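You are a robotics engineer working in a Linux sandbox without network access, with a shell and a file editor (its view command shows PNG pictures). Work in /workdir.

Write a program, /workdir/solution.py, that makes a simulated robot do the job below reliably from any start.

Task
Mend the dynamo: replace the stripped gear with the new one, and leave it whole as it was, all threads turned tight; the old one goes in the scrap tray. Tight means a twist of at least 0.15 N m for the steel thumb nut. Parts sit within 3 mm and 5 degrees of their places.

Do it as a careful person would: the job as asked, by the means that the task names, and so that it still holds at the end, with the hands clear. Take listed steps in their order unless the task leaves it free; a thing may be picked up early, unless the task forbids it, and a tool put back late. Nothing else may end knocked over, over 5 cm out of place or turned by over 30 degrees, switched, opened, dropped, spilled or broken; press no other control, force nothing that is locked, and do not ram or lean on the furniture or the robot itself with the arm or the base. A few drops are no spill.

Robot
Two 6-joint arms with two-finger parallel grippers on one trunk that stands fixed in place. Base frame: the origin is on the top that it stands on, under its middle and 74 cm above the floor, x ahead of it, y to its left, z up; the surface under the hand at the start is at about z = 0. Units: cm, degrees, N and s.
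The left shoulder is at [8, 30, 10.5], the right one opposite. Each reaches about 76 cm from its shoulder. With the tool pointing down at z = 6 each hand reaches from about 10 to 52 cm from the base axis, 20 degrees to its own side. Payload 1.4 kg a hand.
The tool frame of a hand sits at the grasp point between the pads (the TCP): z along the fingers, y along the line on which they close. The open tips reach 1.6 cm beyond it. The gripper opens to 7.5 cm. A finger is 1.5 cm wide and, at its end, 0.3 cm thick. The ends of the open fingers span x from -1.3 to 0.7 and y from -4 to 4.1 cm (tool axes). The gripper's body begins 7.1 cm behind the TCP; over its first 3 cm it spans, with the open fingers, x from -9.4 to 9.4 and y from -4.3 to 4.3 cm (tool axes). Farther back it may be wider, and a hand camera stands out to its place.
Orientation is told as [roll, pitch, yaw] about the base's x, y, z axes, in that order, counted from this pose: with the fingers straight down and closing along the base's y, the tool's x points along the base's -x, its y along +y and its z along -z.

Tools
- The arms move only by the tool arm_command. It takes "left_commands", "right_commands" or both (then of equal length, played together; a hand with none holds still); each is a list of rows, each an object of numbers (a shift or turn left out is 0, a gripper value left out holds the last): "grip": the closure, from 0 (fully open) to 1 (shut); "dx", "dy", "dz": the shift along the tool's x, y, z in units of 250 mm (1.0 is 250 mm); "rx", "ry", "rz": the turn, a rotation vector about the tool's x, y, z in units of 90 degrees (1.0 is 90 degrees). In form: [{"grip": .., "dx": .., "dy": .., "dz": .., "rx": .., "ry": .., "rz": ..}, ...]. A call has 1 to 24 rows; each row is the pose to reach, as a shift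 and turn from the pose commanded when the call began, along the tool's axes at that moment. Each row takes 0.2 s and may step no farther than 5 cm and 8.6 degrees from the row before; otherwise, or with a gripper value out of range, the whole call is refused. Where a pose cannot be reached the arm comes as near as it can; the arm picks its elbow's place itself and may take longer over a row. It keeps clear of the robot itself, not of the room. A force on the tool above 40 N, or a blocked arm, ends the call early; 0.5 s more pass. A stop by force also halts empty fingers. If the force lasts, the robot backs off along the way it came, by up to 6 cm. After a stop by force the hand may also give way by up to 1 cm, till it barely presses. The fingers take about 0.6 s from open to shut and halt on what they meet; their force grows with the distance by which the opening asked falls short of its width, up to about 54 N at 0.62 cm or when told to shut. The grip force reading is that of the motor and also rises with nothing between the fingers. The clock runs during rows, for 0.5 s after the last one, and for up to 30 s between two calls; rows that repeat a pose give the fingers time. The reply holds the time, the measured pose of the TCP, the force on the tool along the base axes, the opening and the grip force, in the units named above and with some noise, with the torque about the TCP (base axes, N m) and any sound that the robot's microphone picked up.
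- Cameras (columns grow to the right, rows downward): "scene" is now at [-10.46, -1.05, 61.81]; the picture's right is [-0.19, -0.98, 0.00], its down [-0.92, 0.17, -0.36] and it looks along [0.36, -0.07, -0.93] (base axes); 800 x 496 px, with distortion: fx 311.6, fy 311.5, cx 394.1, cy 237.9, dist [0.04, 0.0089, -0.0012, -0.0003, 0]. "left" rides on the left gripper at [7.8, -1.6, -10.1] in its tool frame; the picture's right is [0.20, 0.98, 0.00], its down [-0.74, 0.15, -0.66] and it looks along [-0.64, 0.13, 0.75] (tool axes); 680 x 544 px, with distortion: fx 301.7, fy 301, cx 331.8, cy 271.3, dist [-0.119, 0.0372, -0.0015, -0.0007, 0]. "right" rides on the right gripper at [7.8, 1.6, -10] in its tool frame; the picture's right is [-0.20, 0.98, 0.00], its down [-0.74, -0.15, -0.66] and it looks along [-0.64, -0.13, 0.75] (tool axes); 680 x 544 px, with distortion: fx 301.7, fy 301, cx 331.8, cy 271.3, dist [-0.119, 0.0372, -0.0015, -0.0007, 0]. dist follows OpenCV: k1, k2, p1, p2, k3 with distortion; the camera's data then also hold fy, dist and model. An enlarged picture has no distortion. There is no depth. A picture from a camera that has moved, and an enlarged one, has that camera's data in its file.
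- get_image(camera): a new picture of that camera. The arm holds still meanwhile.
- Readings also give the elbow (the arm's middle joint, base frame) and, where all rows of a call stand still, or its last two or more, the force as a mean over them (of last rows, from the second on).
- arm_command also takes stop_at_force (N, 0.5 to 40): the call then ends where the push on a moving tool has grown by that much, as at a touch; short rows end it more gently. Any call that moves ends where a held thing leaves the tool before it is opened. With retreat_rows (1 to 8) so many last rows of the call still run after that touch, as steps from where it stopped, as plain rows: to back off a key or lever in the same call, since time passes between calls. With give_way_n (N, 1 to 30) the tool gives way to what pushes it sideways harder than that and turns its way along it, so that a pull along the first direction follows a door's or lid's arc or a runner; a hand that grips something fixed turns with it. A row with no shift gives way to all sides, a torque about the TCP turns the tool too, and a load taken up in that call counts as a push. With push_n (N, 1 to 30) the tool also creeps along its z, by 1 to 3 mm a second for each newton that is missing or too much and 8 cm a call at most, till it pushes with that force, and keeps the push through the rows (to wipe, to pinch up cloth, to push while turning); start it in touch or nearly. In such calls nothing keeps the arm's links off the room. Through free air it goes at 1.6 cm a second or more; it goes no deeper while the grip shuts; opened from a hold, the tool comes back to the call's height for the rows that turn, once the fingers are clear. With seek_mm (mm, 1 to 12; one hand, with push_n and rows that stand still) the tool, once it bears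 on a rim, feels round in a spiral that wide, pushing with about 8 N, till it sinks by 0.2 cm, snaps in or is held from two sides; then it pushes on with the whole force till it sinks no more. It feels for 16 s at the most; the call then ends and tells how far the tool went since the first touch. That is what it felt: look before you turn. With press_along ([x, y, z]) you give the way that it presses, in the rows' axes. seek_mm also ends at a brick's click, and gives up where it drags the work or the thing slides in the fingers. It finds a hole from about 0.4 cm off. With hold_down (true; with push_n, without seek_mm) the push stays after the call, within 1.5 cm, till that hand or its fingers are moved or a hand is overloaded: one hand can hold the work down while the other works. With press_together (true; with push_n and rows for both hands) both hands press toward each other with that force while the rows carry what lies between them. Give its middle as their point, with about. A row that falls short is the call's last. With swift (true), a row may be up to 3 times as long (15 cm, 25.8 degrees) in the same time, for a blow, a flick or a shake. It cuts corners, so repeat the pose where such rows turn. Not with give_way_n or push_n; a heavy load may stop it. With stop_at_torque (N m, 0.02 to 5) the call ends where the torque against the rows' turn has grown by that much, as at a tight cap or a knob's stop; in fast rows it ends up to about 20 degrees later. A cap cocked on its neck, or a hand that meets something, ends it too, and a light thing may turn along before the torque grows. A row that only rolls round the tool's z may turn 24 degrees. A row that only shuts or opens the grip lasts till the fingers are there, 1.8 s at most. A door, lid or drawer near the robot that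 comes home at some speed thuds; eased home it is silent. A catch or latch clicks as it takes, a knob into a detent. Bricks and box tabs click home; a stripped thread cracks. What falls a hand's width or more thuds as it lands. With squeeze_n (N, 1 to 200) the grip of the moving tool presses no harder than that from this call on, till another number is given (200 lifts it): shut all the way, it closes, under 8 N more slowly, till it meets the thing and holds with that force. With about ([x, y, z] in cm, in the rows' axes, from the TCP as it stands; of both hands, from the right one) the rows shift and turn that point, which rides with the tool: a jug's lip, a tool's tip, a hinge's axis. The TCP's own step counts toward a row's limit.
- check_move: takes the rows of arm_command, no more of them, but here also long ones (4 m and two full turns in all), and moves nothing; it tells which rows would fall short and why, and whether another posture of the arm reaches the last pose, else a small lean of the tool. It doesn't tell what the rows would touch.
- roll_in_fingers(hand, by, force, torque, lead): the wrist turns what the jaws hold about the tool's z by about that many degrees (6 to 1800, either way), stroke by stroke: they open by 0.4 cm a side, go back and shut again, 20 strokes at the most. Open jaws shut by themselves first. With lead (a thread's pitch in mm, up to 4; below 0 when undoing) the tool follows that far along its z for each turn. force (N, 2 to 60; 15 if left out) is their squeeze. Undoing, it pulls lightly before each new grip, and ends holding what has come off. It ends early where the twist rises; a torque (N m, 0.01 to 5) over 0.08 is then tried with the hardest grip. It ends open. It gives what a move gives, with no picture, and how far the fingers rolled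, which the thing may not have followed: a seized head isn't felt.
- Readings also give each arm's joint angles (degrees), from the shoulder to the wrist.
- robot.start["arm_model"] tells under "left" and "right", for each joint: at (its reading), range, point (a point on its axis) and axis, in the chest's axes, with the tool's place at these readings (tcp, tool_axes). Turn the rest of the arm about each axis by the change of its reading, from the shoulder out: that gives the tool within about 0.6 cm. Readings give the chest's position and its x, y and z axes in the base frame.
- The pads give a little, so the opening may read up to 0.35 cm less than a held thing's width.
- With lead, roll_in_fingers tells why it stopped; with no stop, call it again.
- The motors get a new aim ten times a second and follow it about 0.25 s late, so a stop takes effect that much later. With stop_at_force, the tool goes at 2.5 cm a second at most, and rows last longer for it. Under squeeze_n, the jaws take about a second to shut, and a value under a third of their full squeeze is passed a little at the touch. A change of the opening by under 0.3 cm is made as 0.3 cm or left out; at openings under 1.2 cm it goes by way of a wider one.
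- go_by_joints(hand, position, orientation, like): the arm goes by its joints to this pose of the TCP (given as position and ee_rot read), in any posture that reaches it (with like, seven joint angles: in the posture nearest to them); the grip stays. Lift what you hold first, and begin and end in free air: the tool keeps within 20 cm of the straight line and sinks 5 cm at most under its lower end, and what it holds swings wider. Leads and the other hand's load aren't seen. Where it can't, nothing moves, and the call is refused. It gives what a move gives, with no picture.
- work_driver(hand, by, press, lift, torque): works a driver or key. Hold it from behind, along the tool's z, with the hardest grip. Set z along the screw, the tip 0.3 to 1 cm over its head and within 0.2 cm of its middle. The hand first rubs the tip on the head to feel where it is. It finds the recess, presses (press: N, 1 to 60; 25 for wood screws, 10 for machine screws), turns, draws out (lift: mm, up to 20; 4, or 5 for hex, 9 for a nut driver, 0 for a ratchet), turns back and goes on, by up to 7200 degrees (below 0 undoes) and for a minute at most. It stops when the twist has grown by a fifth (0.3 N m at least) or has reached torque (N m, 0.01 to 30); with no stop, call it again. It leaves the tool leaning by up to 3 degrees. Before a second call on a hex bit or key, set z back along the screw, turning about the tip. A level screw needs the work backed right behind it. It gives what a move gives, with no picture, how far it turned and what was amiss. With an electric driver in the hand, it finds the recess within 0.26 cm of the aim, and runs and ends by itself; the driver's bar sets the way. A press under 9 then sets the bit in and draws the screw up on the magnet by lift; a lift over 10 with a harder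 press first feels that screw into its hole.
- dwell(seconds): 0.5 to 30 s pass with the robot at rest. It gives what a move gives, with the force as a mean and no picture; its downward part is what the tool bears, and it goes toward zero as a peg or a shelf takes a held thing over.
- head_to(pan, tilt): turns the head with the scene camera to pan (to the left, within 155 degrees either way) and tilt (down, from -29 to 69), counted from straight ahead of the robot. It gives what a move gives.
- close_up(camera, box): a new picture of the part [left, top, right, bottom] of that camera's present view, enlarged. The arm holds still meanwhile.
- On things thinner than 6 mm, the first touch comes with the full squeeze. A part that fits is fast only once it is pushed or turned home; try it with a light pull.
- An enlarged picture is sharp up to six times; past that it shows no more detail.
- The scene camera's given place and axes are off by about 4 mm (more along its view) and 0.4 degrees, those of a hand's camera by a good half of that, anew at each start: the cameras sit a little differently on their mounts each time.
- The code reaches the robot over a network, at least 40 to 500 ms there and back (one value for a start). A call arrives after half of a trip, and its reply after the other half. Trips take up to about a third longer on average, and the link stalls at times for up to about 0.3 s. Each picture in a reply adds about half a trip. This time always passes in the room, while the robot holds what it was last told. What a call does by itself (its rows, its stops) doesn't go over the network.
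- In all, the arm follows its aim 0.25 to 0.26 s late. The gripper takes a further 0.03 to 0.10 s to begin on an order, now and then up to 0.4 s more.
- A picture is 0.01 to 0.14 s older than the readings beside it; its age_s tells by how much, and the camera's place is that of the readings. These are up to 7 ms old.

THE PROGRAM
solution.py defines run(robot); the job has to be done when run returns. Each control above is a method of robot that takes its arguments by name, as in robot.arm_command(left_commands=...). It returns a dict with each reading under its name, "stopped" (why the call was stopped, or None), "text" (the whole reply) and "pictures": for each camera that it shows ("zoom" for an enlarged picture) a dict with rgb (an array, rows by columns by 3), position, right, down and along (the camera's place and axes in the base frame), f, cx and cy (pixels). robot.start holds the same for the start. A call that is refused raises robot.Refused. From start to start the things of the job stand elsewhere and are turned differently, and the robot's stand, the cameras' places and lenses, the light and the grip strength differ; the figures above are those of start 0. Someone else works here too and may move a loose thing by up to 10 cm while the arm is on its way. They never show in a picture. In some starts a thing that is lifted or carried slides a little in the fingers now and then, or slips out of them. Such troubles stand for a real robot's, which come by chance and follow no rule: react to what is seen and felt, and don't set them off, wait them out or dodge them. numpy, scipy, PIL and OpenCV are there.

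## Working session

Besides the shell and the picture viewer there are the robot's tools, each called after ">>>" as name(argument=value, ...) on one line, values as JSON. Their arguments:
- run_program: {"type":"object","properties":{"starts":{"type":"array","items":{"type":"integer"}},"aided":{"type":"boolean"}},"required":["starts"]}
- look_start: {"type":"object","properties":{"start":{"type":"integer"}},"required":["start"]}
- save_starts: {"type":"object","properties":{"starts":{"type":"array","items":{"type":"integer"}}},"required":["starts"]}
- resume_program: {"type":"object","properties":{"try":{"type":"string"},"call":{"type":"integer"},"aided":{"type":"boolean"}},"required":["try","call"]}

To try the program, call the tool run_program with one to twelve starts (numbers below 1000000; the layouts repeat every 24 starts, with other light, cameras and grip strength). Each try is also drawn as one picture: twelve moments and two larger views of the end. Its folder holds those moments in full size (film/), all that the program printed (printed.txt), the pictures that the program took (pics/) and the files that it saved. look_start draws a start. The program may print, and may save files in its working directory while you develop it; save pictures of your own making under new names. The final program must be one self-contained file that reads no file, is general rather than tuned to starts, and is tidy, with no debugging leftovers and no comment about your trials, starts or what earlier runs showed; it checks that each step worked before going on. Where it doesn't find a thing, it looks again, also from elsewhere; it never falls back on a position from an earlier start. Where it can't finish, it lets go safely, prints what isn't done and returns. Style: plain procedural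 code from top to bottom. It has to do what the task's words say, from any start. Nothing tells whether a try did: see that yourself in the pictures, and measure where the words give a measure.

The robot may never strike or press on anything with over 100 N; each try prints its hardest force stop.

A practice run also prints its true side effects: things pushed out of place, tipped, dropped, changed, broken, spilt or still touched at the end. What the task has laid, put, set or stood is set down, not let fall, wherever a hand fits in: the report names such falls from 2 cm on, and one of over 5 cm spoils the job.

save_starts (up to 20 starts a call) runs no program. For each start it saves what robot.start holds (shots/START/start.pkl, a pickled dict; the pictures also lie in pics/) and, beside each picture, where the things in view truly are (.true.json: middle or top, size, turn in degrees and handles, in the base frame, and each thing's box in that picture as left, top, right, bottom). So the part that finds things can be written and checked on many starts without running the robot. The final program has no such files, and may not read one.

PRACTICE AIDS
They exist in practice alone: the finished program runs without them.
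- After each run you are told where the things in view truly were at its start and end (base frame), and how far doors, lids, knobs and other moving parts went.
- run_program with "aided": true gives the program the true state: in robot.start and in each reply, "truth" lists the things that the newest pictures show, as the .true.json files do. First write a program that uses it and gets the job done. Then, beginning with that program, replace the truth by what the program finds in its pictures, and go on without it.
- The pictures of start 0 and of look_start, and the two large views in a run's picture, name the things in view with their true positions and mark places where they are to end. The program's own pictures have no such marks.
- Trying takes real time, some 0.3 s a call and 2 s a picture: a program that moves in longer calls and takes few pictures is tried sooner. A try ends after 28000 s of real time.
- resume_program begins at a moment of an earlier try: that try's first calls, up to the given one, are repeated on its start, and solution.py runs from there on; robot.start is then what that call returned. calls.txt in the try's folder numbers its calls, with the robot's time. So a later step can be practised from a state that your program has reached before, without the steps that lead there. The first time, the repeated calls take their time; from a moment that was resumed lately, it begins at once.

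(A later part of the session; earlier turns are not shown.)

```bash
cd /workdir/dev; cat p1_geom.py p2_arm.py
```

```text
import cv2
import numpy as np
from scipy.linalg import block_diag
from scipy.ndimage import map_coordinates
from scipy.spatial.transform import Rotation

inv = np.linalg.inv
SIDE = {'left': 1.0, 'right': -1.0}
FOOT = {'left': (6.0, 30.0), 'right': (6.0, -30.0)}
DOWN = np.diag([-1.0, 1.0, -1.0, 1.0])
JOINT_LIMITS = np.array([[-148, 148], [-88, 118], [2, 175], [-88, 88], [2, 178], [-118, 118]], float)


# ---------------------------------------------------------------- geometry

def pose(x=0.0, y=0.0, z=0.0, rx=0.0, ry=0.0, rz=0.0):
    """A 4 x 4 pose from a shift and a rotation vector in degrees."""
    T = np.eye(4)
    T[:3, :3] = cv2.Rodrigues(np.radians([rx, ry, rz]))[0]
    T[:3, 3] = x, y, z
    return T


def numbers(T):
    """The inverse of pose()."""
    return np.r_[T[:3, 3], Rotation.from_matrix(T[:3, :3]).as_rotvec(degrees=True)]


def carry(T, points):
    return np.asarray(points, float) @ T[:3, :3].T + T[:3, 3]


def unit(v):
    return v / np.maximum(np.linalg.norm(v, axis=-1, keepdims=True), 1e-9)


def wrap(angle, period=360.0):
    return (angle + period / 2) % period - period / 2


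def heading(T):
    return np.degrees(np.arctan2(-T[0, 1], T[1, 1]))


def upright(x, y, z, yaw):
    """The pose of a hand that points straight down."""
    return pose(x, y, z, rz=yaw) @ DOWN


def jacobian(function, x, step=1e-3):
    at = function(x)
    return at, np.stack([(function(x + d) - at) / step for d in np.eye(len(x)) * step], 1)


def forward(hand, q):
    s = SIDE[hand]
    return (pose(*FOOT[hand], 10.5, rz=-s * q[0]) @ pose(2, ry=q[1]) @ pose(z=26.4, ry=q[2] - 90)
            @ pose(24.5, 0, 6, ry=q[3] - 90) @ pose(z=-7.4, rx=s * (q[4] - 90)) @ pose(rz=s * q[5])
            @ pose(-4.44, 0, -16.6) @ DOWN)


def backward(hand, T):
    """The joint angles that give a pose with the hand pointing roughly down."""
    s = SIDE[hand]
    U = T @ DOWN
    wrist = carry(U, [4.44, 0, 16.6]) - [*FOOT[hand], 10.5]
    swing = np.degrees(np.arctan2(wrist[1], wrist[0]))
    pitch, lean, roll = Rotation.from_matrix((pose(rz=-swing) @ U)[:3, :3]).as_euler('YXZ', degrees=True)
    r = np.hypot(wrist[0], wrist[1]) - 2 + 7.4 * np.sin(np.radians(pitch))
    z = wrist[2] + 7.4 * np.cos(np.radians(pitch))
    upper, fore, span = 26.4, np.hypot(24.5, 6), np.hypot(r, z)
    at_shoulder = np.degrees(np.arccos(np.clip((upper ** 2 + span ** 2 - fore ** 2) / (2 * upper * span), -1, 1)))
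    at_elbow = np.degrees(np.arccos(np.clip((upper ** 2 + fore ** 2 - span ** 2) / (2 * upper * fore), -1, 1)))
    shoulder = np.degrees(np.arctan2(r, z)) - at_shoulder
    elbow = 180 - at_elbow + np.degrees(np.arctan2(6, 24.5))
    return np.array([-s * swing, shoulder, elbow, pitch + 180 - shoulder - elbow, 90 + s * lean, s * roll])


def joint_margin(q):
    return min((q - JOINT_LIMITS[:, 0]).min(), (JOINT_LIMITS[:, 1] - q).min())


# ---------------------------------------------------------------- pictures

def camera_pose(pic):
    u, _, vt = np.linalg.svd(np.array([pic['right'], pic['down'], pic['along']], float).T)
    T = pose(*pic['position'])
    T[:3, :3] = u @ vt
    return T


def project(pic, points):
    depth = np.maximum(points[..., 2], 0.5)
    x, y = points[..., 0] / depth, points[..., 1] / depth
    if pic.get('dist') is not None:
        k1, k2, p1, p2, k3 = pic['dist']
        r2 = np.minimum(x * x + y * y, 3.0)
        k = 1 + r2 * (k1 + r2 * (k2 + r2 * k3))
        x, y = (x * k + 2 * p1 * x * y + p2 * (r2 + 2 * x * x),
                y * k + p1 * (r2 + 2 * y * y) + 2 * p2 * x * y)
    return np.stack([pic['f'] * x + pic['cx'], pic.get('fy', pic['f']) * y + pic['cy']], -1)


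def sample(image, pixels):
    if image.ndim == 3:
        return np.stack([sample(image[..., c], pixels) for c in range(image.shape[2])], -1)
    return map_coordinates(image, [pixels[..., 1], pixels[..., 0]], order=1, mode='nearest')


def within(pic, pixels, margin=6):
    rows, columns = pic['rgb'].shape[:2]
    return ((pixels > margin) & (pixels < [columns - margin, rows - margin])).all(-1)


def prepared(pic):
    """The picture with its colour as floats and with maps of its blueness, darkness, tone and hidden parts."""
    colour = np.asarray(pic['rgb'], np.float32)
    soft = cv2.GaussianBlur(colour, (0, 0), 0.7)
    blue = (soft[..., 2] - soft[..., 0]) / (soft[..., 2] + soft[..., 0] + 20)
    return dict(pic, colour=colour, soft=soft, blue=blue, dark=-np.log(soft.mean(2) + 10), tone=np.log(soft + 25),
                hidden=np.zeros_like(blue))


def edge_normals(pic, T, points, outward, along):
    """The pixels of outline points and the outward normals there."""
    at = project(pic, carry(T, points))
    tangent = unit(project(pic, carry(T, points + 0.02 * along)) - at)
    normal = np.stack([tangent[:, 1], -tangent[:, 0]], -1)
    sign = np.sign(np.sum(normal * (project(pic, carry(T, points + 0.02 * outward)) - at), -1))
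    return at, normal * sign[:, None]


def find_steps(feature, at, normal, reach, inside=-np.inf, outside=np.inf):
    """Along each normal, the place and the size of the largest fall of a map, or change of a colour."""
    k = 6
    t = np.arange(-reach - k / 2, reach + k / 2 + 0.01, 0.5)
    values = np.atleast_3d(sample(feature, at[:, None] + normal[:, None] * t[:, None]))
    sums = np.cumsum(np.pad(values, ((0, 0), (1, 0), (0, 0))), 1)
    i = np.arange(k, len(t) - k)
    before, after = (sums[:, i] - sums[:, i - k]) / k, (sums[:, i + k + 1] - sums[:, i + 1]) / k
    if feature.ndim == 3:
        fall = np.linalg.norm(before - after, axis=-1)
    else:
        before, after = before[..., 0], after[..., 0]
        fall = (before - after) * (before > np.reshape(inside, (-1, 1))) * (after < np.reshape(outside, (-1, 1)))
    best = (fall * (1 - 0.3 * np.abs(t[i]) / reach)).argmax(1)
    return t[i][best], fall[np.arange(len(at)), best]


def sharpen_steps(pic, at, normal, offset):
    """The same places to a fraction of a pixel, from the colours on both sides."""
    t = np.linspace(-3, 3, 25)
    profile = sample(pic['colour'], at[:, None] + normal[:, None] * (offset[:, None] + t)[..., None])
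    inner, outer = profile[:, :4].mean(1), profile[:, -4:].mean(1)
    change = inner - outer
    share = np.einsum('ijk,ik->ij', profile - outer[:, None], change) / (np.sum(change ** 2, 1)[:, None] + 1e-6)
    return offset + (np.clip(share, 0, 1).mean(1) - 0.5) * 6.25


def robust_fit(misfit, x, scale, prior, steps=5):
    """Least squares that disregards outliers; prior is the inverse covariance of x about zero."""
    for _ in range(steps):
        error, J = jacobian(misfit, x)
        weight = 1 / (1 + (error / scale) ** 2) ** 2 / scale ** 2
        information = J.T @ (J * weight[:, None]) + prior
        x = x - np.linalg.solve(information, J.T @ (weight * error) + prior @ x)
    return x, misfit(x), information


def box_outline(low, high, radius, eye, gap=0.35):
    """Points, outward normals and directions along the outline of a box with rounded edges."""
    low, high = np.array(low, float) + radius, np.array(high, float) - radius
    found = []
    for a in range(3):
        b, c = (a + 1) % 3, (a + 2) % 3
        for sb, sc in ((-1, -1), (-1, 1), (1, -1), (1, 1)):
            corner = np.zeros(3)
            corner[b], corner[c] = (high if sb > 0 else low)[b], (high if sc > 0 else low)[c]
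            sight = (eye - corner) * (np.arange(3) != a)
            sine = radius / np.linalg.norm(sight)
            for s in (-1, 1):
                normal = s * np.cross(unit(sight), np.eye(3)[a]) * np.sqrt(1 - sine ** 2) + unit(sight) * sine
                if normal[b] * sb > 0 and normal[c] * sc > 0:
                    for t in np.linspace(low[a] + 0.1, high[a] - 0.1, max(2, int((high[a] - low[a]) / gap))):
                        found.append([corner + radius * normal + t * np.eye(3)[a], normal, np.eye(3)[a]])
    return np.array(found).transpose(1, 0, 2)


def cogs(count, root, tip, root_angle=1.0, tip_angle=0.0, points=120):
    """The outline of a toothed wheel, with a tooth on its x axis."""
    a = (np.arange(points) + 0.5) * 360 / points
    r = np.interp(np.abs(wrap(a, 360 / count)), [tip_angle, root_angle], [tip, root])
    fine = a[:, None] + [-0.1, 0.1]
    slope = np.diff(np.interp(np.abs(wrap(fine, 360 / count)), [tip_angle, root_angle], [tip, root]))[:, 0] / np.radians(0.2)
    radial = np.stack([np.cos(np.radians(a)), np.sin(np.radians(a))], 1)
    return radial * r[:, None], unit(radial * r[:, None] - radial[:, ::-1] * [-1, 1] * slope[:, None])


def circle(radius, x=0.0, points=40):
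    places, outward = cogs(1, radius, radius, points=points)
    return places + [x, 0], outward


def line(start, end, points):
    return np.linspace(start, end, points), np.tile(unit(np.subtract(end, start))[::-1] * [1, -1], (points, 1))


def shape(*walls):
    """Upright walls, each an outline with its lower and upper level, as rows of x, y, normal, low and high."""
    return np.vstack([np.c_[places, outward, np.tile([low, high], (len(places), 1))] for (places, outward), low, high in walls])


def wall_outline(walls, eye):
    """Points, outward normals and directions along the outline of such walls."""
    facing = np.sum(walls[:, 2:4] * (eye[:2] - walls[:, :2]), 1) > 0
    zero = np.zeros(len(walls))
    return (np.c_[walls[:, :2], np.where(facing, walls[:, 4], walls[:, 5])], np.c_[walls[:, 2:4], zero],
            np.c_[-walls[:, 3], walls[:, 2], zero])


# ---------------------------------------------------------------- what is known of the robot and the room

# The ends of straight stretches of the left hand's open fingers' outline, in the tool frame.
FINGER_EDGES = np.array([
    [0.580, -4.483, -1.268, 0.578, -4.071, 1.006], [0.582, -5.705, -4.180, 0.594, -4.752, -1.917],
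    [-0.997, -3.682, 0.841, -2.777, -3.774, -0.808], [0.656, 4.077, 1.073, 0.664, 4.482, -1.248],
    [0.677, 4.728, -1.885, 0.684, 5.684, -4.192], [-2.644, 3.830, -0.893, -0.967, 3.761, 0.926],
    [-0.334, 3.755, 1.435, 0.452, 3.791, 1.523]]).reshape(-1, 2, 3)
FINGER_HULL = np.array([[x, y, z] for z, xs, ys in ((1.65, (-0.7, 0.8), (0, 0.5)), (-4.4, (-6.6, 0.8), (0, 2.9)),
                                                    (-7.5, (-9.4, -1), (0, 3.2))) for x in xs for y in ys])
BODY_HULL = np.array([[x, y, z] for x in (-9.4, -1.4) for y in (-5.2, 5.2) for z in (-5.4, -9)])
TIP = 1.55
# The outlines of the trunk's foot and of the near end of the left arm's plate.
ROBOT_FEET = np.vstack([circle(5.2)[0], line((2.4, 20), (9.6, 20), 20)[0], line((9.6, 20), (9.6, 30), 20)[0]])
CASE_LOW, CASE_HIGH = (-12.25, -5.5, 0.0), (12.25, 5.5, 3.8)

# The state of the filter: for each arm six lasting joint errors, six passing ones (play) and a
# shift; then the dynamo's x, y and heading.
ARM_SLOT = {'left': 0, 'right': 15}
LASTING = np.array([0.6, 0.8, 0.7, 2.8, 2.0, 2.8])
PASSING = np.array([0.16, 0.07, 0.07, 0.12, 0.12, 0.15])
S = {}


class Trouble(Exception):
    """A step that did not work and could not be made good."""


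class Slipped(Exception):
    """What a hand held has left it."""


def begin(robot):
    S.update(robot=robot, read=robot.start, state=np.zeros(33), mount={}, lens=robot.start['pictures'], place={},
             held=dict.fromkeys(SIDE), heard='')
    S['doubt'] = {hand: arm_cover(hand) for hand in SIDE}
    S['cover'] = block_diag(S['doubt']['left'], S['doubt']['right'], np.eye(3))
    for hand in SIDE:
        S['mount'][hand] = inv(read_pose(hand)) @ camera_pose(robot.start['pictures'][hand])


def arm_cover(hand):
    """The covariance of an arm's errors: where the hand stands at first, they tilt it but hardly shift it."""
    mix = np.eye(15)
    mix[12:, :6] = -jacobian(lambda q: forward(hand, q)[:3, 3], backward(hand, read_pose(hand)))[1]
    return mix @ np.diag(np.r_[LASTING, PASSING, 0.5, 0.5, 0.4] ** 2) @ mix.T


def read_pose(hand):
    T = pose(*S['read'][hand + '_position'])
    T[:3, :3] = Rotation.from_euler('xyz', S['read'][hand + '_ee_rot'], degrees=True).as_matrix()
    return T @ DOWN


def opening(hand):
    return S['read'][hand + '_grip_width']


def true_pose(hand, state=None):
    """Where the hand truly is, given its readings and its joints' errors."""
    e = (S['state'] if state is None else state)[ARM_SLOT[hand]:]
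    q = backward(hand, read_pose(hand))
    return pose(*e[12:15]) @ forward(hand, q + e[:6] + e[6:12])


def joints_for(hand, T):
    """The joint readings at which the hand truly has this pose."""
    e = S['state'][ARM_SLOT[hand]:]
    return backward(hand, pose(*-e[12:15]) @ T) - e[:6] - e[6:12]


def winding(hand, T):
    """A pose's heading as the joints make it up, which does not wrap round."""
    q = joints_for(hand, T)
    return SIDE[hand] * (q[5] - q[0])


def dynamo(state=None):
    x, y, yaw = (S['state'] if state is None else state)[-3:]
    return pose(x, y, rz=yaw)


def loosen_dynamo(shift, turn):
    S['cover'][-3:, -3:] += np.diag([shift, shift, turn]) ** 2


def loosen_arm(hand, share):
    slot = slice(ARM_SLOT[hand], ARM_SLOT[hand] + 15)
    S['cover'][slot, slot] += share ** 2 * S['doubt'][hand]


def note_motion(hand, before):
    """Let the filter forget the joints' play, by as much as the arm has moved."""
    moved = np.abs(backward(hand, read_pose(hand)) - backward(hand, before)).max()
    keep = np.exp(-0.1 - moved / 10)
    slot = np.arange(6) + ARM_SLOT[hand] + 6
    scale = np.ones_like(S['state'])
    scale[slot] = keep
    S['state'] *= scale
    S['cover'] *= np.outer(scale, scale)
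    S['cover'][slot, slot] += PASSING ** 2 * (1 - keep ** 2)
    S['cover'][slot - 6, slot - 6] += 0.0002 * moved


# ---------------------------------------------------------------- moving

def act(hand, control, /, **arguments):
    before = read_pose(hand)
    S['read'] = getattr(S['robot'], control)(**arguments)
    S['heard'] += str(S['read'].get('heard') or '')
    note_motion(hand, before)
    odd(hand, control, arguments)
    name = S['held'][hand]
    if name and opening(hand) < PARTS[name]['width'] - 0.6:
        lose(hand)
    return S['read']


def lose(hand):
    """Note that the held part has fallen, and about where."""
    name, here = S['held'][hand], true_pose(hand)
    S['held'][hand] = None
    S['place'][hand, name] = pose(*here[:2, 3], rz=heading(here))
    raise Slipped(f'the {name} has slipped out of the {hand} hand')


def rows_of(steps, **more):
    return [dict(zip(('dx', 'dy', 'dz', 'rx', 'ry', 'rz'), map(float, numbers(step) / [25, 25, 25, 90, 90, 90])), **more)
            for step in steps]


def send(hand, steps, grip=None, **options):
    """Play poses that are given in the frame of the tool as it is now."""
    rows = rows_of(steps) if grip is None else rows_of(steps, grip=float(grip))
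    return act(hand, 'arm_command', **{hand + '_commands': rows}, **options)


def from_foot(hand, place):
    """The distance and the bearing of a place from an arm's foot."""
    x, y = place[:2] - FOOT[hand]
    return np.hypot(x, y), np.degrees(np.arctan2(y, x))


def way_round(hand, start, goal):
    """Poses on an arc about the arm's foot, where the straight way would pass too near to it."""
    (r0, a0), (r1, a1) = from_foot(hand, start[:3, 3]), from_foot(hand, goal[:3, 3])
    nearest = min(from_foot(hand, place)[0] for place in np.linspace(start[:3, 3], goal[:3, 3], 21))
    if nearest > min(15.5, r0 - 1, r1 - 1):
        return []
    ends = [a0, wrap(heading(start) - a0)], [a1, wrap(heading(goal) - a1)]
    return [pose(*FOOT[hand], rz=bearing) @ upright(18, 0, goal[2, 3], roll)
            for bearing, roll in np.linspace(*ends, int(abs(a1 - a0) // 55) + 3)[1:-1]]


def reachable(hand, goal):
    """Whether the hand can come down to this pose from above."""
    q = joints_for(hand, goal)
    if joint_margin(q) < 0 or abs(q[5]) > 108:
        return False
    above = pose(z=11 - goal[2, 3]) @ goal
    way = way_round(hand, true_pose(hand), above) + [above, goal]
    rows = rows_of([inv(read_pose(hand)) @ forward(hand, joints_for(hand, T)) for T in way])
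    verdict = S['robot'].check_move(**{hand + '_commands': rows})['text']
    return str(len(rows)) not in verdict.split('(')[0]


def move(hand, goal, pace=2.5, spin=7.5, rest=0, pivot=(0, 0, 0), **options):
    """Go to a true pose, a pivot in the tool frame on a straight line; tell whether the move ran to its end."""
    for _ in range(4):
        here, origin = true_pose(hand), inv(read_pose(hand))
        shift = carry(goal, pivot) - carry(here, pivot)
        turn = winding(hand, goal) - winding(hand, here)
        lean = numbers(inv(here) @ pose(rz=-turn) @ goal)[3:]
        count = int(max(1, np.ceil(np.linalg.norm(shift) / pace), np.ceil((abs(turn) + np.linalg.norm(lean)) / spin)))
        steps = []
        for f in np.arange(1, min(count, 24 - rest) + 1) / count:
            T = pose(rz=turn * f) @ here @ pose(0, 0, 0, *lean * f)
            T[:3, 3] = carry(here, pivot) + shift * f - T[:3, :3] @ pivot
            q = np.clip(joints_for(hand, T), JOINT_LIMITS[:, 0] + 0.5, JOINT_LIMITS[:, 1] - 0.5)
            steps.append(origin @ forward(hand, q))
        reply = send(hand, steps + steps[-1:] * rest, **options)
        if reply['stopped'] or 'out of reach' in reply['text']:
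            return False
        if len(steps) == count:
            return True
    return False


def set_opening(hand, width):
    send(hand, [np.eye(4)], grip=1 - width / 7.5, squeeze_n=200)


def shut(hand, force):
    send(hand, [np.eye(4)] * 3, grip=1, squeeze_n=force)
    return opening(hand)


# ---------------------------------------------------------------- looking

def picture(camera):
    pic = prepared(S['robot'].get_image(camera=camera)['pictures'][camera])
    if camera in SIDE:
        pic['hidden'] = gripper_mask(camera, pic)
    return pic


def gripper_mask(hand, pic):
    mask = np.zeros(pic['rgb'].shape[:2], np.uint8)
    finger = FINGER_HULL + [0, opening(hand) / 2, 0]
    for hull in (finger, finger * [1, -1, 1], BODY_HULL):
        cv2.fillConvexPoly(mask, cv2.convexHull(project(pic, carry(inv(S['mount'][hand]), hull)).astype(np.int32)), 1)
    return mask.astype(np.float32)


def enlarged(hand, point, width):
    """A close-up of a point that is given in the tool frame, about so many centimetres wide."""
    lens = S['lens'][hand]
    rows, columns = lens['rgb'].shape[:2]
    point = carry(inv(S['mount'][hand]), point)
    size = np.clip(width * lens['f'] / point[2], columns / 6, columns) * np.array([1, rows / columns])
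    corner = np.clip(project(lens, point) - size / 2, 0, [columns, rows] - size)
    box = [int(round(v)) for v in np.r_[corner, corner + size]]
    return prepared(S['robot'].close_up(camera=hand, box=box)['pictures']['zoom'])


def hand_camera(hand, state=None):
    return true_pose(hand, state) @ S['mount'][hand]


def fit_mount(hand, pic):
    """Find where the camera sits on the hand from the outline of the open fingers."""
    edges = FINGER_EDGES * [1, SIDE[hand], 1]
    t = np.linspace(0, 1, 20)[:, None]
    points = (edges[:, :1] * (1 - t) + edges[:, 1:] * t).reshape(-1, 3)
    along = np.repeat(unit(edges[:, 1] - edges[:, 0]), 20, 0)

    def pixels(x, points):
        return project(pic, carry(inv(pose(*x) @ S['mount'][hand]), points))

    x = np.zeros(3)
    for reach in (20, 10, 5, 2, 2):
        at = pixels(x, points)
        normal = SIDE[hand] * unit(pixels(x, points + 0.02 * along) - at)[:, ::-1] * [1, -1]
        offset, fall = find_steps(pic['dark'], at, normal, reach, inside=-4.6)
        seen = at + normal * (sharpen_steps(pic, at, normal, offset) if reach < 5 else offset)[:, None]
        x, error, _ = robust_fit(lambda x: np.sum((pixels(x, points) - seen) * normal, 1)[fall > 0.25],
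                                 x, max(reach / 3, 0.5), np.eye(3) / 0.5 ** 2)
    S['mount'][hand] = pose(*x) @ S['mount'][hand]
    return np.sum(np.abs(error) < 0.7) > 100


def fit_case(pic, guess, prior, reaches, x=np.zeros(6)):
    """Fit the case's outline from a guess of its pose in the camera's frame; give the step from that guess, the
    information in it and the number of points that fit, which is none where the outline runs through even colour."""
    for reach in reaches:
        T = pose(*x) @ guess
        points, outward, along = box_outline(CASE_LOW, CASE_HIGH, 0.25, inv(T)[:3, 3])
        at, normal = edge_normals(pic, T, points, outward, along)
        top = (points[:, 2] > 3) & (along[:, 2] == 0)
        offset, fall = find_steps(pic['blue'], at, normal, reach, np.where(top, 0.12, -0.15), np.where(top, 0.05, -0.12))
        seen = at + normal * (sharpen_steps(pic, at, normal, offset) if reach < 5 else offset)[:, None]
        use = within(pic, seen) & (fall > np.where(top, 0.2, 0.1)) & (carry(T, points)[:, 2] > 2)
        weight = np.where(top, 1, 0.2)
        x, error, information = robust_fit(
            lambda x: (weight * np.sum((project(pic, carry(pose(*x) @ guess, points)) - seen) * normal, 1))[use],
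            x, reach / 3 if reach > 3 else 0.4, prior)
    sides = sample(pic['blue'], np.array([at - 3 * normal, at + 3 * normal]))
    astray = ((sides > 0.15).all(0) | (sides < -0.12).all(0) & top) & within(pic, at) & (sample(pic['hidden'], at) < 0.5)
    return x, information, int(np.sum((np.abs(error) < 0.6) * np.where(top[use], 1, 0.5))) * (astray.sum() < 9)


def prior_about(T, spread):
    """The inverse covariance of a step pose(*x) @ T, from the spreads along and about T's own axes."""
    J = jacobian(lambda x: numbers(T @ pose(*x) @ inv(T)), np.zeros(6))[1]
    return inv(J @ np.diag(spread) ** 2 @ J.T)


def sight_case(hand, pic, most_surprise=4.0):
    """Correct the filter by the case's outline in a hand's picture; tell whether that was found."""
    def case_in_camera(state):
        return inv(hand_camera(hand, state)) @ dynamo(state)

    guess = case_in_camera(S['state'])
    J = jacobian(lambda state: numbers(case_in_camera(state) @ inv(guess)), S['state'])[1]
    spread = J @ S['cover'] @ J.T + np.eye(6) * 1e-6
    blur = 300 * np.radians(np.sqrt(np.trace(spread[3:, 3:]))) + 15 * np.sqrt(np.trace(spread[:3, :3]))
    reaches = [r for r in (40, 25, 15, 8) if r < 5 * blur] + [4, 3, 3]
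    variances, axes = np.linalg.eigh(spread)
    strides = 1.5 * (axes * np.sqrt(variances)).T[2:] if blur > 15 else np.zeros((0, 6))
    x, information, count = max((fit_case(pic, guess, inv(spread), reaches, start) for start in [np.zeros(6), *strides, *-strides]),
                                key=lambda fit: fit[2])
    surprise = np.sqrt(x @ inv(spread) @ x)
    if surprise > 3.5 or count < 60: trace('case', hand, count, 'surprise', round(surprise, 1), x.round(2))
    if count < 42 or surprise > most_surprise:
        return False
    gain = S['cover'] @ J.T @ inv(spread)
    S['state'] = S['state'] + gain @ x
    S['cover'] = S['cover'] - gain @ (spread - inv(information)) @ gain.T
    return True
```

```bash
cd /workdir/dev; cat p3_find.py
```

```text
# ---------------------------------------------------------------- finding things

def plan_view(pic, camera, z, low, high, step):
    """The picture as seen from above on the level z: its grid of places, their colours and which are in view."""
    grid = np.stack(np.meshgrid(np.arange(low[0], high[0], step), np.arange(low[1], high[1], step), [z], indexing='ij'), -1)[:, :, 0]
    local = carry(inv(camera), grid)
    pixels = project(pic, local)
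    seen = within(pic, pixels, 2) & (local[..., 2] > 0.55 * np.linalg.norm(local, axis=-1))
    return grid, sample(pic['soft'], pixels), seen & (sample(pic['hidden'], pixels) < 0.5)


def contrast(a, b):
    return (a - b) / (a + b + 20)


def is_blue(colour):
    return contrast(colour[..., 2], colour[..., 0]) > 0.14


def is_red(colour):
    return (contrast(colour[..., 0], colour[..., 1]) > 0.27) & (contrast(colour[..., 1], colour[..., 2]) < 0.15)


def is_yellow(colour):
    return (contrast(colour[..., 1], colour[..., 2]) > 0.32) & (contrast(colour[..., 0], colour[..., 1]) < 0.2)


def is_plain(colour):
    """Neither wood nor any strong colour."""
    warmth = contrast(colour[..., 0], colour[..., 2])
    strength = contrast(colour.max(-1), colour.min(-1))
    wood = warmth[(warmth > 0.07) & (strength < 0.36)]
    return (warmth < 0.5 * (np.median(wood) if wood.size > 100 else 0.15)) & (strength < 0.17)


def is_bare(colour):
    """Of the table's own colour."""
    hue = np.stack([contrast(colour[..., 0], colour[..., 2]), contrast(colour[..., 0], colour[..., 1])], -1)
    wood = hue[(hue[..., 0] > 0.07) & (hue[..., 0] < 0.36)]
    usual = np.median(wood, 0) if len(wood) else np.ones(2)
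    return (hue[..., 0] > 0.5 * usual[0]) & (hue[..., 0] < usual[0] + 0.17) & (np.abs(hue[..., 1] - usual[1]) < 0.06)


def best_places(grid, values, size, pattern, yaws, count=1, bias=0.0):
    """The poses at which a pattern of weights fits a plan view best, each with its score."""
    step = grid[1, 0, 0] - grid[0, 0, 0]
    u, v = np.meshgrid(*[np.arange(-round(size / step), round(size / step) + 1) * step] * 2, indexing='ij')
    scores = np.array([cv2.filter2D(values.astype(np.float32), -1, pattern(c * u + s * v, c * v - s * u).astype(np.float32),
                                    borderType=cv2.BORDER_CONSTANT)
                       for c, s in zip(np.cos(np.radians(yaws)), np.sin(np.radians(yaws)))])
    best, found = scores.max(0) + bias, []
    for _ in range(count):
        i = np.unravel_index(best.argmax(), best.shape)
        found.append((best[i], pose(*grid[i][:2], rz=yaws[scores[(slice(None),) + i].argmax()])))
        best[np.linalg.norm(grid - grid[i], axis=-1) < 2] = -1
    return found


def share(mask):
    return mask / mask.sum()


def case_pattern(u, v):
    beyond = np.maximum(np.abs(u) - 12.25, np.abs(v) - 5.5)
    return share((beyond < 0) & (beyond > -1.5)) - 0.7 * share((beyond > 0.3) & (beyond < 2.5))


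def spot_dynamo(pic, camera):
    """The dynamo's x, y and heading from anywhere in a picture, or None."""
    grid, colour, seen = plan_view(pic, camera, CASE_HIGH[2], (-5, -30), (45, 40), 0.2)
    score, rough = best_places(grid, is_blue(colour) & seen, 17, case_pattern, np.arange(-180, 0, 2))[0]
    if score < 0.35:
        return None
    guess = inv(camera) @ rough
    x, _, count = fit_case(pic, guess, prior_about(guess, [1.5, 1.5, 0.1, 0.1, 0.1, 4]), (20, 10, 6, 3, 3))
    found = camera @ pose(*x) @ guess
    return np.r_[found[:2, 3], heading(found)] if count > 40 else None


def place_dynamo(found):
    S['state'][-3:] = found
    S['cover'][-3:], S['cover'][:, -3:] = 0, 0
    loosen_dynamo(0.7, 1.0)


def find_dynamo(pic):
    """Find the dynamo with the scene camera, turning the head where this picture does not show it."""
    for pan, tilt in ((0, 69), (30, 65), (-30, 65), (0, 50), (0, 69)):
        found = spot_dynamo(pic, camera_pose(pic))
        trace('SCENE', found)
        if found is not None:
            return place_dynamo(found)
        S['read'] = S['robot'].head_to(pan=pan, tilt=tilt)
        pic = picture('scene')
    raise Trouble('the dynamo is not to be found')


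def look(hand):
    """Take a picture with the hand's camera and bring what is known of the dynamo's place up to date."""
    pic = picture(hand)
    if sight_case(hand, pic):
        return pic
    for shift, turn, share in ((0.3, 1.5, 0.0), (1.5, 6.0, 0.0), (0.0, 0.0, 0.7)):
        loosen_dynamo(shift, turn)
        loosen_arm(hand, share)
        if sight_case(hand, pic, 8.0):
            return pic
    found = spot_dynamo(pic, hand_camera(hand))
    trace('RESPOT', found)
    if found is not None:
        place_dynamo(found)
        if sight_case(hand, pic, 8.0):
            return pic
    find_dynamo(picture('scene'))
    return pic


def case_raised(hand, u):
    """How far the case stands above its place on the table at u; infinite where it is not seen."""
    pic = picture(hand)
    guess = inv(hand_camera(hand)) @ dynamo()
    x, _, count = fit_case(pic, guess, prior_about(guess @ pose(-u), [0.1, 0.1, 0.15, 0.5, 2.0, 0.5]), (25, 15, 8, 4, 3))
    trace('raised', count, carry(inv(guess) @ pose(*x) @ guess, [u, 0, 0]).round(2))
    return carry(inv(guess) @ pose(*x) @ guess, [u, 0, 0])[2] if count > 30 else np.inf


def disc_pattern(radius, rim):
    return lambda u, v: share(np.hypot(u, v) < radius) - share(np.abs(np.hypot(u, v) - radius - rim) < rim / 2)


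OUTLINES = {
    'nut': shape((circle(1.205, points=80), 1.45, 1.45), (circle(0.335), 1.45, 1.45)),
    'knob': shape((cogs(12, 2.2, 2.345, 10, 2, 144), 1.12, 2.17)),
    'new gear': shape((cogs(20, 1.77, 2.19, 6.2, 1.8, 240), 0, 0.6), (circle(0.325), 1.8, 1.8)),
    'bar': shape((line((-11, -1.6), (11, -1.6), 60), 0.5, 0.5), (line((11, 1.6), (-11, 1.6), 60), 0.5, 0.5),
                 (line((11.5, -1.4), (11.5, 1.4), 12), 0.5, 0.5), (line((-11.5, 1.4), (-11.5, -1.4), 12), 0.5, 0.5),
                 (circle(0.68, -3.5, 30), 0.5, 0.5), (circle(0.35, -10, 10), 0.5, 0.5), (circle(0.35, 10, 10), 0.5, 0.5))}


def edge_strength(pic, walls, T, shifts):
    """How much of an outline lies on edges of the picture, for a pose moved by each of many shifts along its own axes."""
    points, outward, along = wall_outline(walls, inv(T)[:3, 3])
    normal = edge_normals(pic, T, points, outward, along)[1]
    at = project(pic, carry(T, points + shifts[:, None]))
    span = normal * max(1.5, 0.045 * pic['f'] / T[2, 3])
    change = np.linalg.norm(sample(pic['tone'], at + span) - sample(pic['tone'], at - span), axis=-1)
    return (np.minimum(change, 0.6) * within(pic, at)).mean(1)


def fit_outline(pic, name, guess, spread, shifts, turns=(0,)):
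    """A thing's pose in the camera's frame, searched about a guess, and the share of its outline that fits."""
    walls = OUTLINES[name]
    shifts = np.stack(np.meshgrid(*shifts), -1).reshape(-1, 3)
    scores = [edge_strength(pic, walls, guess @ pose(rz=turn), carry(pose(rz=-turn), shifts)) for turn in turns]
    i, j = np.unravel_index(np.argmax(scores), np.shape(scores))
    guess = guess @ pose(rz=turns[i])
    x = numbers(guess @ pose(*carry(pose(rz=-turns[i]), shifts[j])) @ inv(guess))
    prior = prior_about(guess @ pose(rz=-turns[i]), spread)
    for reach in np.maximum(np.array([0.12, 0.06, 0.04]) * pic['f'] / guess[2, 3], 2.5):
        T = pose(*x) @ guess
        points, outward, along = wall_outline(walls, inv(T)[:3, 3])
        at, normal = edge_normals(pic, T, points, outward, along)
        offset, fall = find_steps(pic['tone'], at, normal, reach)
        seen = at + normal * sharpen_steps(pic, at, normal, offset)[:, None]
        use = within(pic, seen) & (fall > 0.1)
        x, error, _ = robust_fit(lambda x: np.sum((project(pic, carry(pose(*x) @ guess, points)) - seen) * normal, 1)[use],
                                 x, reach / 3, prior)
    if 'DBG' in globals(): DBG.update(at=project(pic, carry(pose(*x) @ guess, points)), good=seen[use][np.abs(error) < reach / 2], bad=seen[use][np.abs(error) >= reach / 2])
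    return pose(*x) @ guess, np.sum(np.abs(error) < reach / 2) / max(within(pic, at).sum(), 1)


def bar_pattern(u, v):
    beyond = np.maximum(np.abs(u) - 11.5, np.abs(v) - 1.6)
    return share(beyond < 0) - share((beyond > 0.4) & (beyond < 1.4))


# For each loose part: the level of its widest face and of the fingertips above its foot, its width in the grip,
# the grip's force, the angle after which it looks the same, and its pattern in a plan view.
PARTS = {
    'knob': dict(level=1.7, tips=0.65, width=4.42, force=40, period=30, size=4.5, pattern=disc_pattern(2.1, 1.3)),
    'nut': dict(level=1.45, tips=0.4, width=2.44, force=25, period=0, size=2.5, pattern=disc_pattern(1.1, 0.7)),
    'bar': dict(level=0.5, tips=-0.05, width=3.15, force=45, period=180, size=13.5, pattern=bar_pattern),
    'new gear': dict(level=0.6, tips=0.85, width=1.75, force=30, period=18, size=4, pattern=disc_pattern(1.9, 1.0)),
    'old gear': dict(level=0.6, tips=0.85, width=1.75, force=30, period=18, size=4, pattern=disc_pattern(1.8, 1.0))}
OUTLINES['old gear'] = OUTLINES['new gear']
NEAR = np.arange(-0.42, 0.43, 0.06)


def turns_of(name):
    period = PARTS[name]['period']
    return np.arange(-period / 2, period / 2, 3) if 0 < period < 90 else (0,)


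def on_case(point):
    u, v, _ = carry(inv(dynamo()), point)
    return abs(u) < CASE_HIGH[0] and abs(v) < CASE_HIGH[1]


def spot(hand, pic, name, near, radius):
    """The pose of a part that lies within a radius of a place, from a hand's picture, or None."""
    part, camera, rough = PARTS[name], hand_camera(hand), [(0.6, near)]
    near, yaw = near[:3, 3], heading(near)
    for floor in (0.3 if 'gear' in name else 0.0, CASE_HIGH[2]):
        reach = radius + part['size']
        grid, colour, seen = plan_view(pic, camera, floor + part['level'], near[:2] - reach, near[:2] + reach, max(0.1, reach / 130))
        mask = (is_yellow if name == 'new gear' else is_plain)(colour) & seen
        for score, T in best_places(grid, mask, part['size'], part['pattern'], np.arange(0, 180, 2) if name == 'bar' else [0], 5):
            away = np.linalg.norm(T[:2, 3] - near[:2])
            if score > 0.3 and away < radius and on_case(T[:3, 3]) == (floor > 1):
                turn = yaw + wrap(heading(T) - yaw, 180) if name == 'bar' else yaw
                rough.append((score - 0.02 * away, pose(*T[:2, 3], floor, rz=turn)))
    for score, T in sorted(rough, key=lambda r: -r[0]):
        found, fit = fit_outline(pic, name, inv(camera) @ T, (0.4, 0.4, 0.02, 0.2, 0.2, 4), (NEAR, NEAR, [0]), turns_of(name))
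        trace('spot', name, round(score, 2), round(fit, 2), numbers(T).round(2), numbers(camera @ found).round(2))
        if fit > (0.45 if name == 'old gear' else 0.55):
            return camera @ found
    return None


def spot_closely(hand, name, near):
    """The same from a close-up, for a part that is close below the hand."""
    if name == 'bar':
        pic = picture(hand)
    else:
        pic = enlarged(hand, carry(inv(true_pose(hand)) @ near, [0, 0, PARTS[name]['level']]), 2 * PARTS[name]['size'])
    camera = hand_camera(hand)
    found, fit = fit_outline(pic, name, inv(camera) @ near, (0.4, 0.4, 0.2, 1, 1, 2), (NEAR * 1.5, NEAR * 1.5, [-0.2, 0, 0.2]), turns_of(name))
    trace('closely', name, round(fit, 2), numbers(camera @ found).round(2))
    return camera @ found if fit > 0.5 else None


def spot_tray(pic, camera):
    """The middle of the red tray, or None."""
    grid, colour, seen = plan_view(pic, camera, 1.2, (0, -45), (45, 15), 0.3)
    score, found = best_places(grid, is_red(colour) & seen, 11, disc_pattern(5.5, 2.5), [0])[0]
    trace('tray', round(score, 2), found[:2, 3])
    return found[:2, 3] if score > 0.42 else None


def tooth_phase(pic, camera, middle, radius, count, values):
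    """The angle at which a wheel has a tooth, from a ring of its picture through the teeth."""
    places = circle(radius, points=count * 12)[0]
    ring = sample(values, project(pic, carry(inv(camera), np.c_[places, np.zeros(len(places))] + middle)))
    wave = np.mean(ring * np.exp(1j * count * np.arctan2(places[:, 1], places[:, 0])))
    return np.degrees(np.angle(wave)) / count, abs(wave)


def in_hand(hand, name, expected=None):
    """The pose of the held part in the tool frame, or None where it is not seen there."""
    if expected is None:
        expected = DOWN @ pose(z=-TIP - PARTS[name]['tips'])
    along, up = np.arange(-0.7, 0.71, 0.05), np.arange(-0.45, 0.46, 0.15)
    if name == 'bar':
        pic = picture(hand)
        camera = S['mount'][hand]
        found, fit = fit_outline(pic, name, inv(camera) @ expected, (0.5, 0.15, 0.3, 0.5, 3, 0.7), (along, [-0.1, 0, 0.1], up))
        expected, spread, shifts, turns = camera @ found, (0.5, 0.02, 0.04, 0.2, 0.2, 0.1), (along / 2, [0], [0]), (0,)
        pic = enlarged(hand, carry(expected, [-2.5, 0, 0.5]), 7)
    else:
        fit, spread, shifts, turns = 1, (0.4, 0.15, 0.3, 0.5, 2, 4), (along, [-0.1, 0, 0.1], up), turns_of(name)
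        pic = enlarged(hand, carry(expected, [0, 0, PARTS[name]['level']]), 4.6 if name == 'nut' else 7)
    camera = S['mount'][hand]
    found, close_fit = fit_outline(pic, name, inv(camera) @ expected, spread, shifts, turns)
    trace('in hand', name, round(fit, 2), round(close_fit, 2), numbers(DOWN @ camera @ found @ pose(z=TIP + PARTS[name]['tips'])).round(2))
    return camera @ found if min(fit, close_fit) > 0.45 else None


def level_on_axis(hand, name, home):
    """The level of a part's foot where it is on its stud, pin or shaft, or None where it is not there."""
    pic = picture(hand) if name == 'bar' else enlarged(
        hand, carry(inv(true_pose(hand)) @ dynamo() @ home, [0, 0, PARTS[name]['level']]), 2.4 * PARTS[name]['size'])
    case = inv(hand_camera(hand)) @ dynamo()
    found, fit = fit_outline(pic, name, case @ home, (0.03, 0.03, 0.5, 0.3, 0.3, 0.3 if name == 'bar' else 4),
                             ([0], [0], np.arange(-0.3, 1.0, 0.05)), turns_of(name))
    x, y, z = (inv(home) @ inv(case) @ found)[:3, 3]
    trace('on axis', name, round(fit, 2), numbers(inv(home) @ inv(case) @ found).round(2))
    return home[2, 3] + z if fit > 0.5 and np.hypot(x, y) < 0.25 else None
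```

```bash
cd /workdir/dev; cat p4_handle.py
```

```text
# ---------------------------------------------------------------- handling parts

STUD = {'left': -10.0, 'right': 10.0}
ALONG = {'left': 0.0, 'right': 180.0}
SHAFT, PIN = -3.48, 1.56
PITCH, NUT_SEAT, NUT_OFF = 0.1, 6.45, 7.09
TRAVEL = 12.5
SWERVE = [pose(z=-0.4), pose(0.45, 0, -0.7, 1, 0, 2), pose(0, 0.45, -0.7, 0, 1, 2), pose(z=-0.6), pose(z=-0.3), np.eye(4)]


def home_of(hand, name):
    """A part's place in the dynamo's frame."""
    return {'knob': pose(SHAFT, 0, 6.65), 'bar': pose(0, 0, 5.98), 'nut': pose(STUD[hand], 0, NUT_SEAT)}.get(name, pose(PIN, 0, 4.0))


def over(u, v, z, yaw):
    return dynamo() @ upright(u, v, z, yaw)


def rest_pose(hand):
    return upright(21, 30 * SIDE[hand], 13, 0)


def rise(hand, z=TRAVEL, **options):
    goal = true_pose(hand)
    goal[2, 3] = z
    return move(hand, goal, **options)


def go(hand, goal, height=TRAVEL):
    """Up, across at a safe height and carefully down."""
    here = true_pose(hand)
    if np.linalg.norm(goal[:2, 3] - here[:2, 3]) > 1.5 or abs(wrap(heading(goal) - heading(here))) > 20:
        if here[2, 3] < height - 0.5:
            rise(hand, height)
        above = pose(z=max(height - goal[2, 3], 0)) @ goal
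        for station in way_round(hand, here, above) + [above] * int(goal[2, 3] < height - 0.5):
            move(hand, station)
    move(hand, goal)


def retire(hand):
    go(hand, rest_pose(hand))


def lower(hand, goal, force=6):
    """Go down the last bit slowly, till the goal or till something is met."""
    for _ in range(3):
        before = true_pose(hand)[2, 3]
        arrived = move(hand, goal, pace=0.15, stop_at_force=force)
        left = true_pose(hand)[2, 3] - goal[2, 3]
        trace('  lower', left.round(2), S['read'][hand + '_force'], arrived)
        if arrived or left < 0.5 or before - true_pose(hand)[2, 3] < 0.15:
            return


def settle(hand, aim, near=0.12):
    """Bring the open hand down to a pose that is given in the dynamo's frame, by looking and correcting."""
    for _ in range(8):
        look(hand)
        goal = dynamo() @ aim
        error = numbers(inv(true_pose(hand)) @ goal)
        trace('  settle', error.round(2))
        if np.hypot(*error[:2]) < near and abs(error[2]) < 1.5 * near and np.linalg.norm(error[3:]) < 1.2:
            return
        if np.hypot(*error[:2]) > (1.5 if error[2] > 1.5 else 0.7):
            above = pose(z=max(10.5, aim[2, 3] + 2) - aim[2, 3]) @ goal
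            rise(hand, max(above[2, 3], true_pose(hand)[2, 3]))
            go(hand, above, above[2, 3])
        elif error[2] > 1:
            move(hand, goal, pace=0.5, stop_at_force=15)
        else:
            move(hand, goal, rest=1)
            if np.linalg.norm(error[:3]) < 2.5 * near:
                return
    if np.linalg.norm(error[:3]) > 0.5:
        raise Trouble(f'the {hand} hand does not get to its place on the dynamo')


def grip(hand, name, force=None):
    if abs(shut(hand, force or PARTS[name]['force']) - PARTS[name]['width']) < 0.25:
        S['held'][hand] = name
    trace('  grip', name, opening(hand), S['read'][hand + '_finger_force'])
    return S['held'][hand] == name


def let_go(hand, name):
    S['held'][hand] = None
    set_opening(hand, PARTS[name]['width'] + 1.8)


def leave(hand, name):
    """Let go and lift the open fingers clear."""
    let_go(hand, name)
    rise(hand, max(11, true_pose(hand)[2, 3]))


def grasp_yaws(hand, name, thing):
    """The hand's headings for taking up a part or setting it down, the best first."""
    if name == 'bar':
        return heading(thing) + np.array([0, 180])
    u, v, _ = carry(inv(dynamo()), thing[:3, 3])
    away = np.array([u - np.clip(u, -11.5, 11.5), v])
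    distance, bearing = from_foot(hand, thing[:3, 3])
    turns = np.array([0, 30, -30, 60, -60, 90, -90, 120, -120, 180, 15, -15])
    if np.linalg.norm(away) < 6:
        yaw = heading(dynamo()) + np.degrees(np.arctan2(away[1], away[0]))
        turns = np.array([0, 30, -30, 180, 150, 210, 60, -60])
    elif name == 'knob':
        yaw = heading(thing)
    else:
        yaw = bearing + (45 * SIDE[hand] if distance < 18 else 0)
    if name == 'knob':
        yaw += wrap(heading(thing) - yaw, 30)
    return yaw + turns * SIDE[hand]


def grasp_pose(hand, name, thing):
    for yaw in grasp_yaws(hand, name, thing):
        grasp = upright(*thing[:3, 3] + [0, 0, PARTS[name]['tips'] + TIP], yaw)
        if reachable(hand, grasp):
            return grasp
    raise Trouble(f'the {name} is out of reach')


def viewpoints(hand, name, near):
    """Poses from which the hand's camera sees a place: from straight above, then from round about."""
    views = []
    for shift in ((0, 0), (-7, 0), (6, 0), (0, -9), (0, 9), (-7, -9), (-7, 9)):
        x, y = near[:2, 3] + shift
        distance, bearing = from_foot(hand, np.array([np.clip(x, 12 if abs(y) < 18 else 0, 28 if abs(y) < 42 else 40), y]))
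        place = carry(pose(*FOOT[hand], rz=bearing), [np.clip(distance, 15, 42), 0, TRAVEL])
        for yaw in [*grasp_yaws(hand, name, near), bearing]:
            q = joints_for(hand, upright(*place, yaw))
            if joint_margin(q) > -6 and abs(q[5]) < 108:
                views.append(upright(*place, yaw))
                break
    return views


def find(hand, name):
    """Look for a part where it was last known to be and round about."""
    near = S['place'][hand, name]
    for view in viewpoints(hand, name, near):
        go(hand, view)
        pic = picture(hand)
        sight_case(hand, pic)
        found = spot(hand, pic, name, near, 15)
        if found is not None:
            S['place'][hand, name] = found
            return found
    raise Trouble(f'the {name} is not to be found')


def pick(hand, name):
    """Take up a part that lies about; give its pose in the tool frame."""
    for _ in range(5):
        let_go(hand, name)
        near = find(hand, name)
        grasp = grasp_pose(hand, name, near)
        go(hand, pose(z=4.0) @ grasp)
        found = spot_closely(hand, name, near)
        if found is None:
            continue
        turn = wrap(heading(found) - heading(near)) if name in ('bar', 'knob') else 0
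        grasp = upright(*found[:2, 3], np.clip(found[2, 3], near[2, 3] - 0.2, near[2, 3] + 0.2) + PARTS[name]['tips'] + TIP,
                        heading(grasp) + turn)
        S['place'][hand, name] = found
        move(hand, pose(z=1.0) @ grasp, pace=0.5, stop_at_force=15)
        lower(hand, grasp, 10)
        if grip(hand, name):
            rise(hand, grasp[2, 3] + 2, pace=0.7)
            held = in_hand(hand, name, DOWN @ pose(z=-TIP - PARTS[name]['tips'], rz=heading(found) - heading(grasp)))
            if held is not None:
                return held
            lower(hand, grasp)
    raise Trouble(f'the {name} could not be taken up')


def set_down(hand, name, place, goal):
    """Lower what is held till it stands at a place, and let go; goal is the hand's pose then."""
    go(hand, pose(z=1.2) @ goal, min(true_pose(hand)[2, 3], TRAVEL))
    lower(hand, pose(z=-0.45) @ goal)
    leave(hand, name)
    S['place'][hand, name] = place


def footprint(name):
    if name == 'bar':
        return lambda u, v: share((np.abs(u) < 13) & (np.abs(v) < 2.8) | (np.hypot(u, v) < 4.2))
    return lambda u, v: share(np.hypot(u, v) < 4.2)


def bare_place(name, liked, yaws):
    """A pose on the bare table beside the left arm, near the one liked, where a part can be laid down."""
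    for view in (upright(25, 44, TRAVEL, 90), upright(19, 44, TRAVEL, 60), upright(28, 41, TRAVEL, 90)):
        go('left', view)
        grid, colour, seen = plan_view(picture('left'), hand_camera('left'), 0, (5, 30), (50, 62), 0.25)
        reach = np.linalg.norm(grid[..., :2] - FOOT['left'], axis=-1)
        bias = -0.003 * np.linalg.norm(grid[..., :2] - liked, axis=-1) - ((reach < 19) | (reach > 32) | (grid[..., 1] < 40))
        score, place = best_places(grid, is_bare(colour) & seen, 14, footprint(name), yaws, bias=bias)[0]
        trace('bare', name, round(score, 3), numbers(place).round(1))
        if score > 0.92:
            return place
    raise Trouble(f'there is no room to lay the {name} down')


def pass_with_bar(goal):
    """Carry the bar lengthwise through the gap in front of the left arm's foot."""
    rise('left', 11)
    start = true_pose('left')[1, 3]
    gates = [upright(21, 22, 11, -90), upright(21, 40, 11, -62)]
    for gate in gates if goal[1, 3] > start else gates[::-1]:
        if min(start, goal[1, 3]) - 2 < gate[1, 3] < max(start, goal[1, 3]) + 2:
            move('left', gate)


def part_pose(hand, held):
    return inv(dynamo()) @ true_pose(hand) @ held


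def still_held(hand, name, held):
    """Measure anew how a part sits in the hand."""
    found = in_hand(hand, name, held)
    if found is None:
        send(hand, [np.eye(4)] * 3)
        found = in_hand(hand, name, held)
    return held if found is None else found


def hover(hand, name, held, target):
    """Hold a part at a pose in the dynamo's frame. As the joints stick, each correction ends on the same path."""
    holes = [[u, 0, 0] for u in (STUD.values() if name == 'bar' else [0])]
    for _ in range(3):
        look(hand)
        goal = dynamo() @ target @ inv(held)
        if np.linalg.norm(goal[:2, 3] - true_pose(hand)[:2, 3]) < 1.5:
            break
        go(hand, pose(z=max(11 - goal[2, 3], 1)) @ goal, 11)
    move(hand, dynamo() @ target @ inv(held), pace=1.2)
    held = still_held(hand, name, held)
    for attempt in range(7):
        step = inv(true_pose(hand)) @ dynamo() @ target @ inv(held)
        if np.linalg.norm(step[:3, 3]) > 1.5 or np.linalg.norm(numbers(step)[3:]) > 5:
            go(hand, dynamo() @ target @ inv(held), 11)
        else:
            send(hand, [step @ swerve for swerve in SWERVE])
        look(hand)
        miss = carry(part_pose(hand, held), holes) - carry(target, holes)
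        trace('  hover', miss.round(2).tolist(), numbers(inv(target) @ part_pose(hand, held))[3:].round(1))
        if np.linalg.norm(miss[:, :2], axis=1).max() < 0.05 + 0.01 * attempt:
            break
    return held


def thread_on(hand, name, held, target, depth, deep_enough):
    """Lower a held part over its pin, studs or shaft from a pose just above; give its pose in the hand."""
    for shift in ((0, 0), (0, 0), (0.08, 0), (-0.08, 0), (0, 0.08), (0, -0.08)):
        held = hover(hand, name, held, pose(*shift) @ target)
        top = true_pose(hand)[2, 3]
        lower(hand, pose(z=target[2, 3] - part_pose(hand, held)[2, 3] - depth) @ true_pose(hand), 8)
        held = still_held(hand, name, held)
        look(hand)
        trace('threaded', name, numbers(part_pose(hand, held)).round(2), S['read'][hand + '_force'])
        if part_pose(hand, held)[2, 3] < deep_enough:
            return held
        rise(hand, top + 0.2, pace=0.5)
    raise Trouble(f'the {name} does not go on')


def yaw_at_roll(hand, place, roll):
    """The heading that the hand has over this place when its last joint reads roll."""
    yaw = heading(forward(hand, joints_for(hand, upright(*place, 0)) * [1, 1, 1, 1, 1, 0]))
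    for _ in range(12):
        yaw += np.clip(roll - SIDE[hand] * joints_for(hand, upright(*place, yaw))[5], -40, 40) * 0.8
    return yaw


def stroke_ends(hand):
    """The least and the greatest heading, in the dynamo's frame, that the wrist can take on its nut."""
    place = carry(dynamo(), [STUD[hand], 0, 8.6])
    return [yaw_at_roll(hand, place, roll) - heading(dynamo()) for roll in (-111, 111)]


def turn_nut(hand, level, yaw, **options):
    """Turn the gripped nut to a heading, following its thread; give its new level, and whether the turn ran to its end."""
    start = winding(hand, true_pose(hand))

    def level_at(T):
        return np.clip(level + PITCH * (winding(hand, T) - start) / 360, NUT_SEAT, NUT_OFF + 0.06)

    height = level_at(over(STUD[hand], 0, 8.6, yaw)) + PARTS['nut']['tips'] + TIP
    arrived = move(hand, over(STUD[hand], 0, height, yaw), **options)
    loosen_dynamo(0.05, 0.25)
    show(hand, f'turned {level_at(true_pose(hand)):.2f}')
    return level_at(true_pose(hand)), arrived


def comes_free(hand, u):
    """Lift what is gripped a little; where the case comes along, go down again."""
    look(hand)
    start, lifted = true_pose(hand)[2, 3], 0.0
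    for step in (0.6, 0.6):
        send(hand, [pose(z=-step * f) for f in (0.33, 0.67, 1)])
        lifted += step
        gap = true_pose(hand)[2, 3] - start - case_raised(hand, u)
        trace(f'pulled {lifted} gap {gap:.2f}', S['read'][hand + '_force'])
        if gap < 0.4 * lifted:
            send(hand, [pose(z=lifted * f) for f in (0.33, 0.67, 1)])
            loosen_dynamo(0.1, 0.4)
            return False
    return True


def seat_level(hand, name):
    """Look from above whether a part is on its stud, pin or shaft; give its foot's level, or None."""
    home = home_of(hand, name)
    for back, turn in ((1.5, 0), (1.5, 35), (3.0, -35)):
        go(hand, dynamo() @ pose(home[0, 3], rz=ALONG[hand] + turn) @ upright(-back, 0, 11.5, 0), 11.5)
        look(hand)
        level = level_on_axis(hand, name, home)
        if level is not None:
            return level
    return None
```

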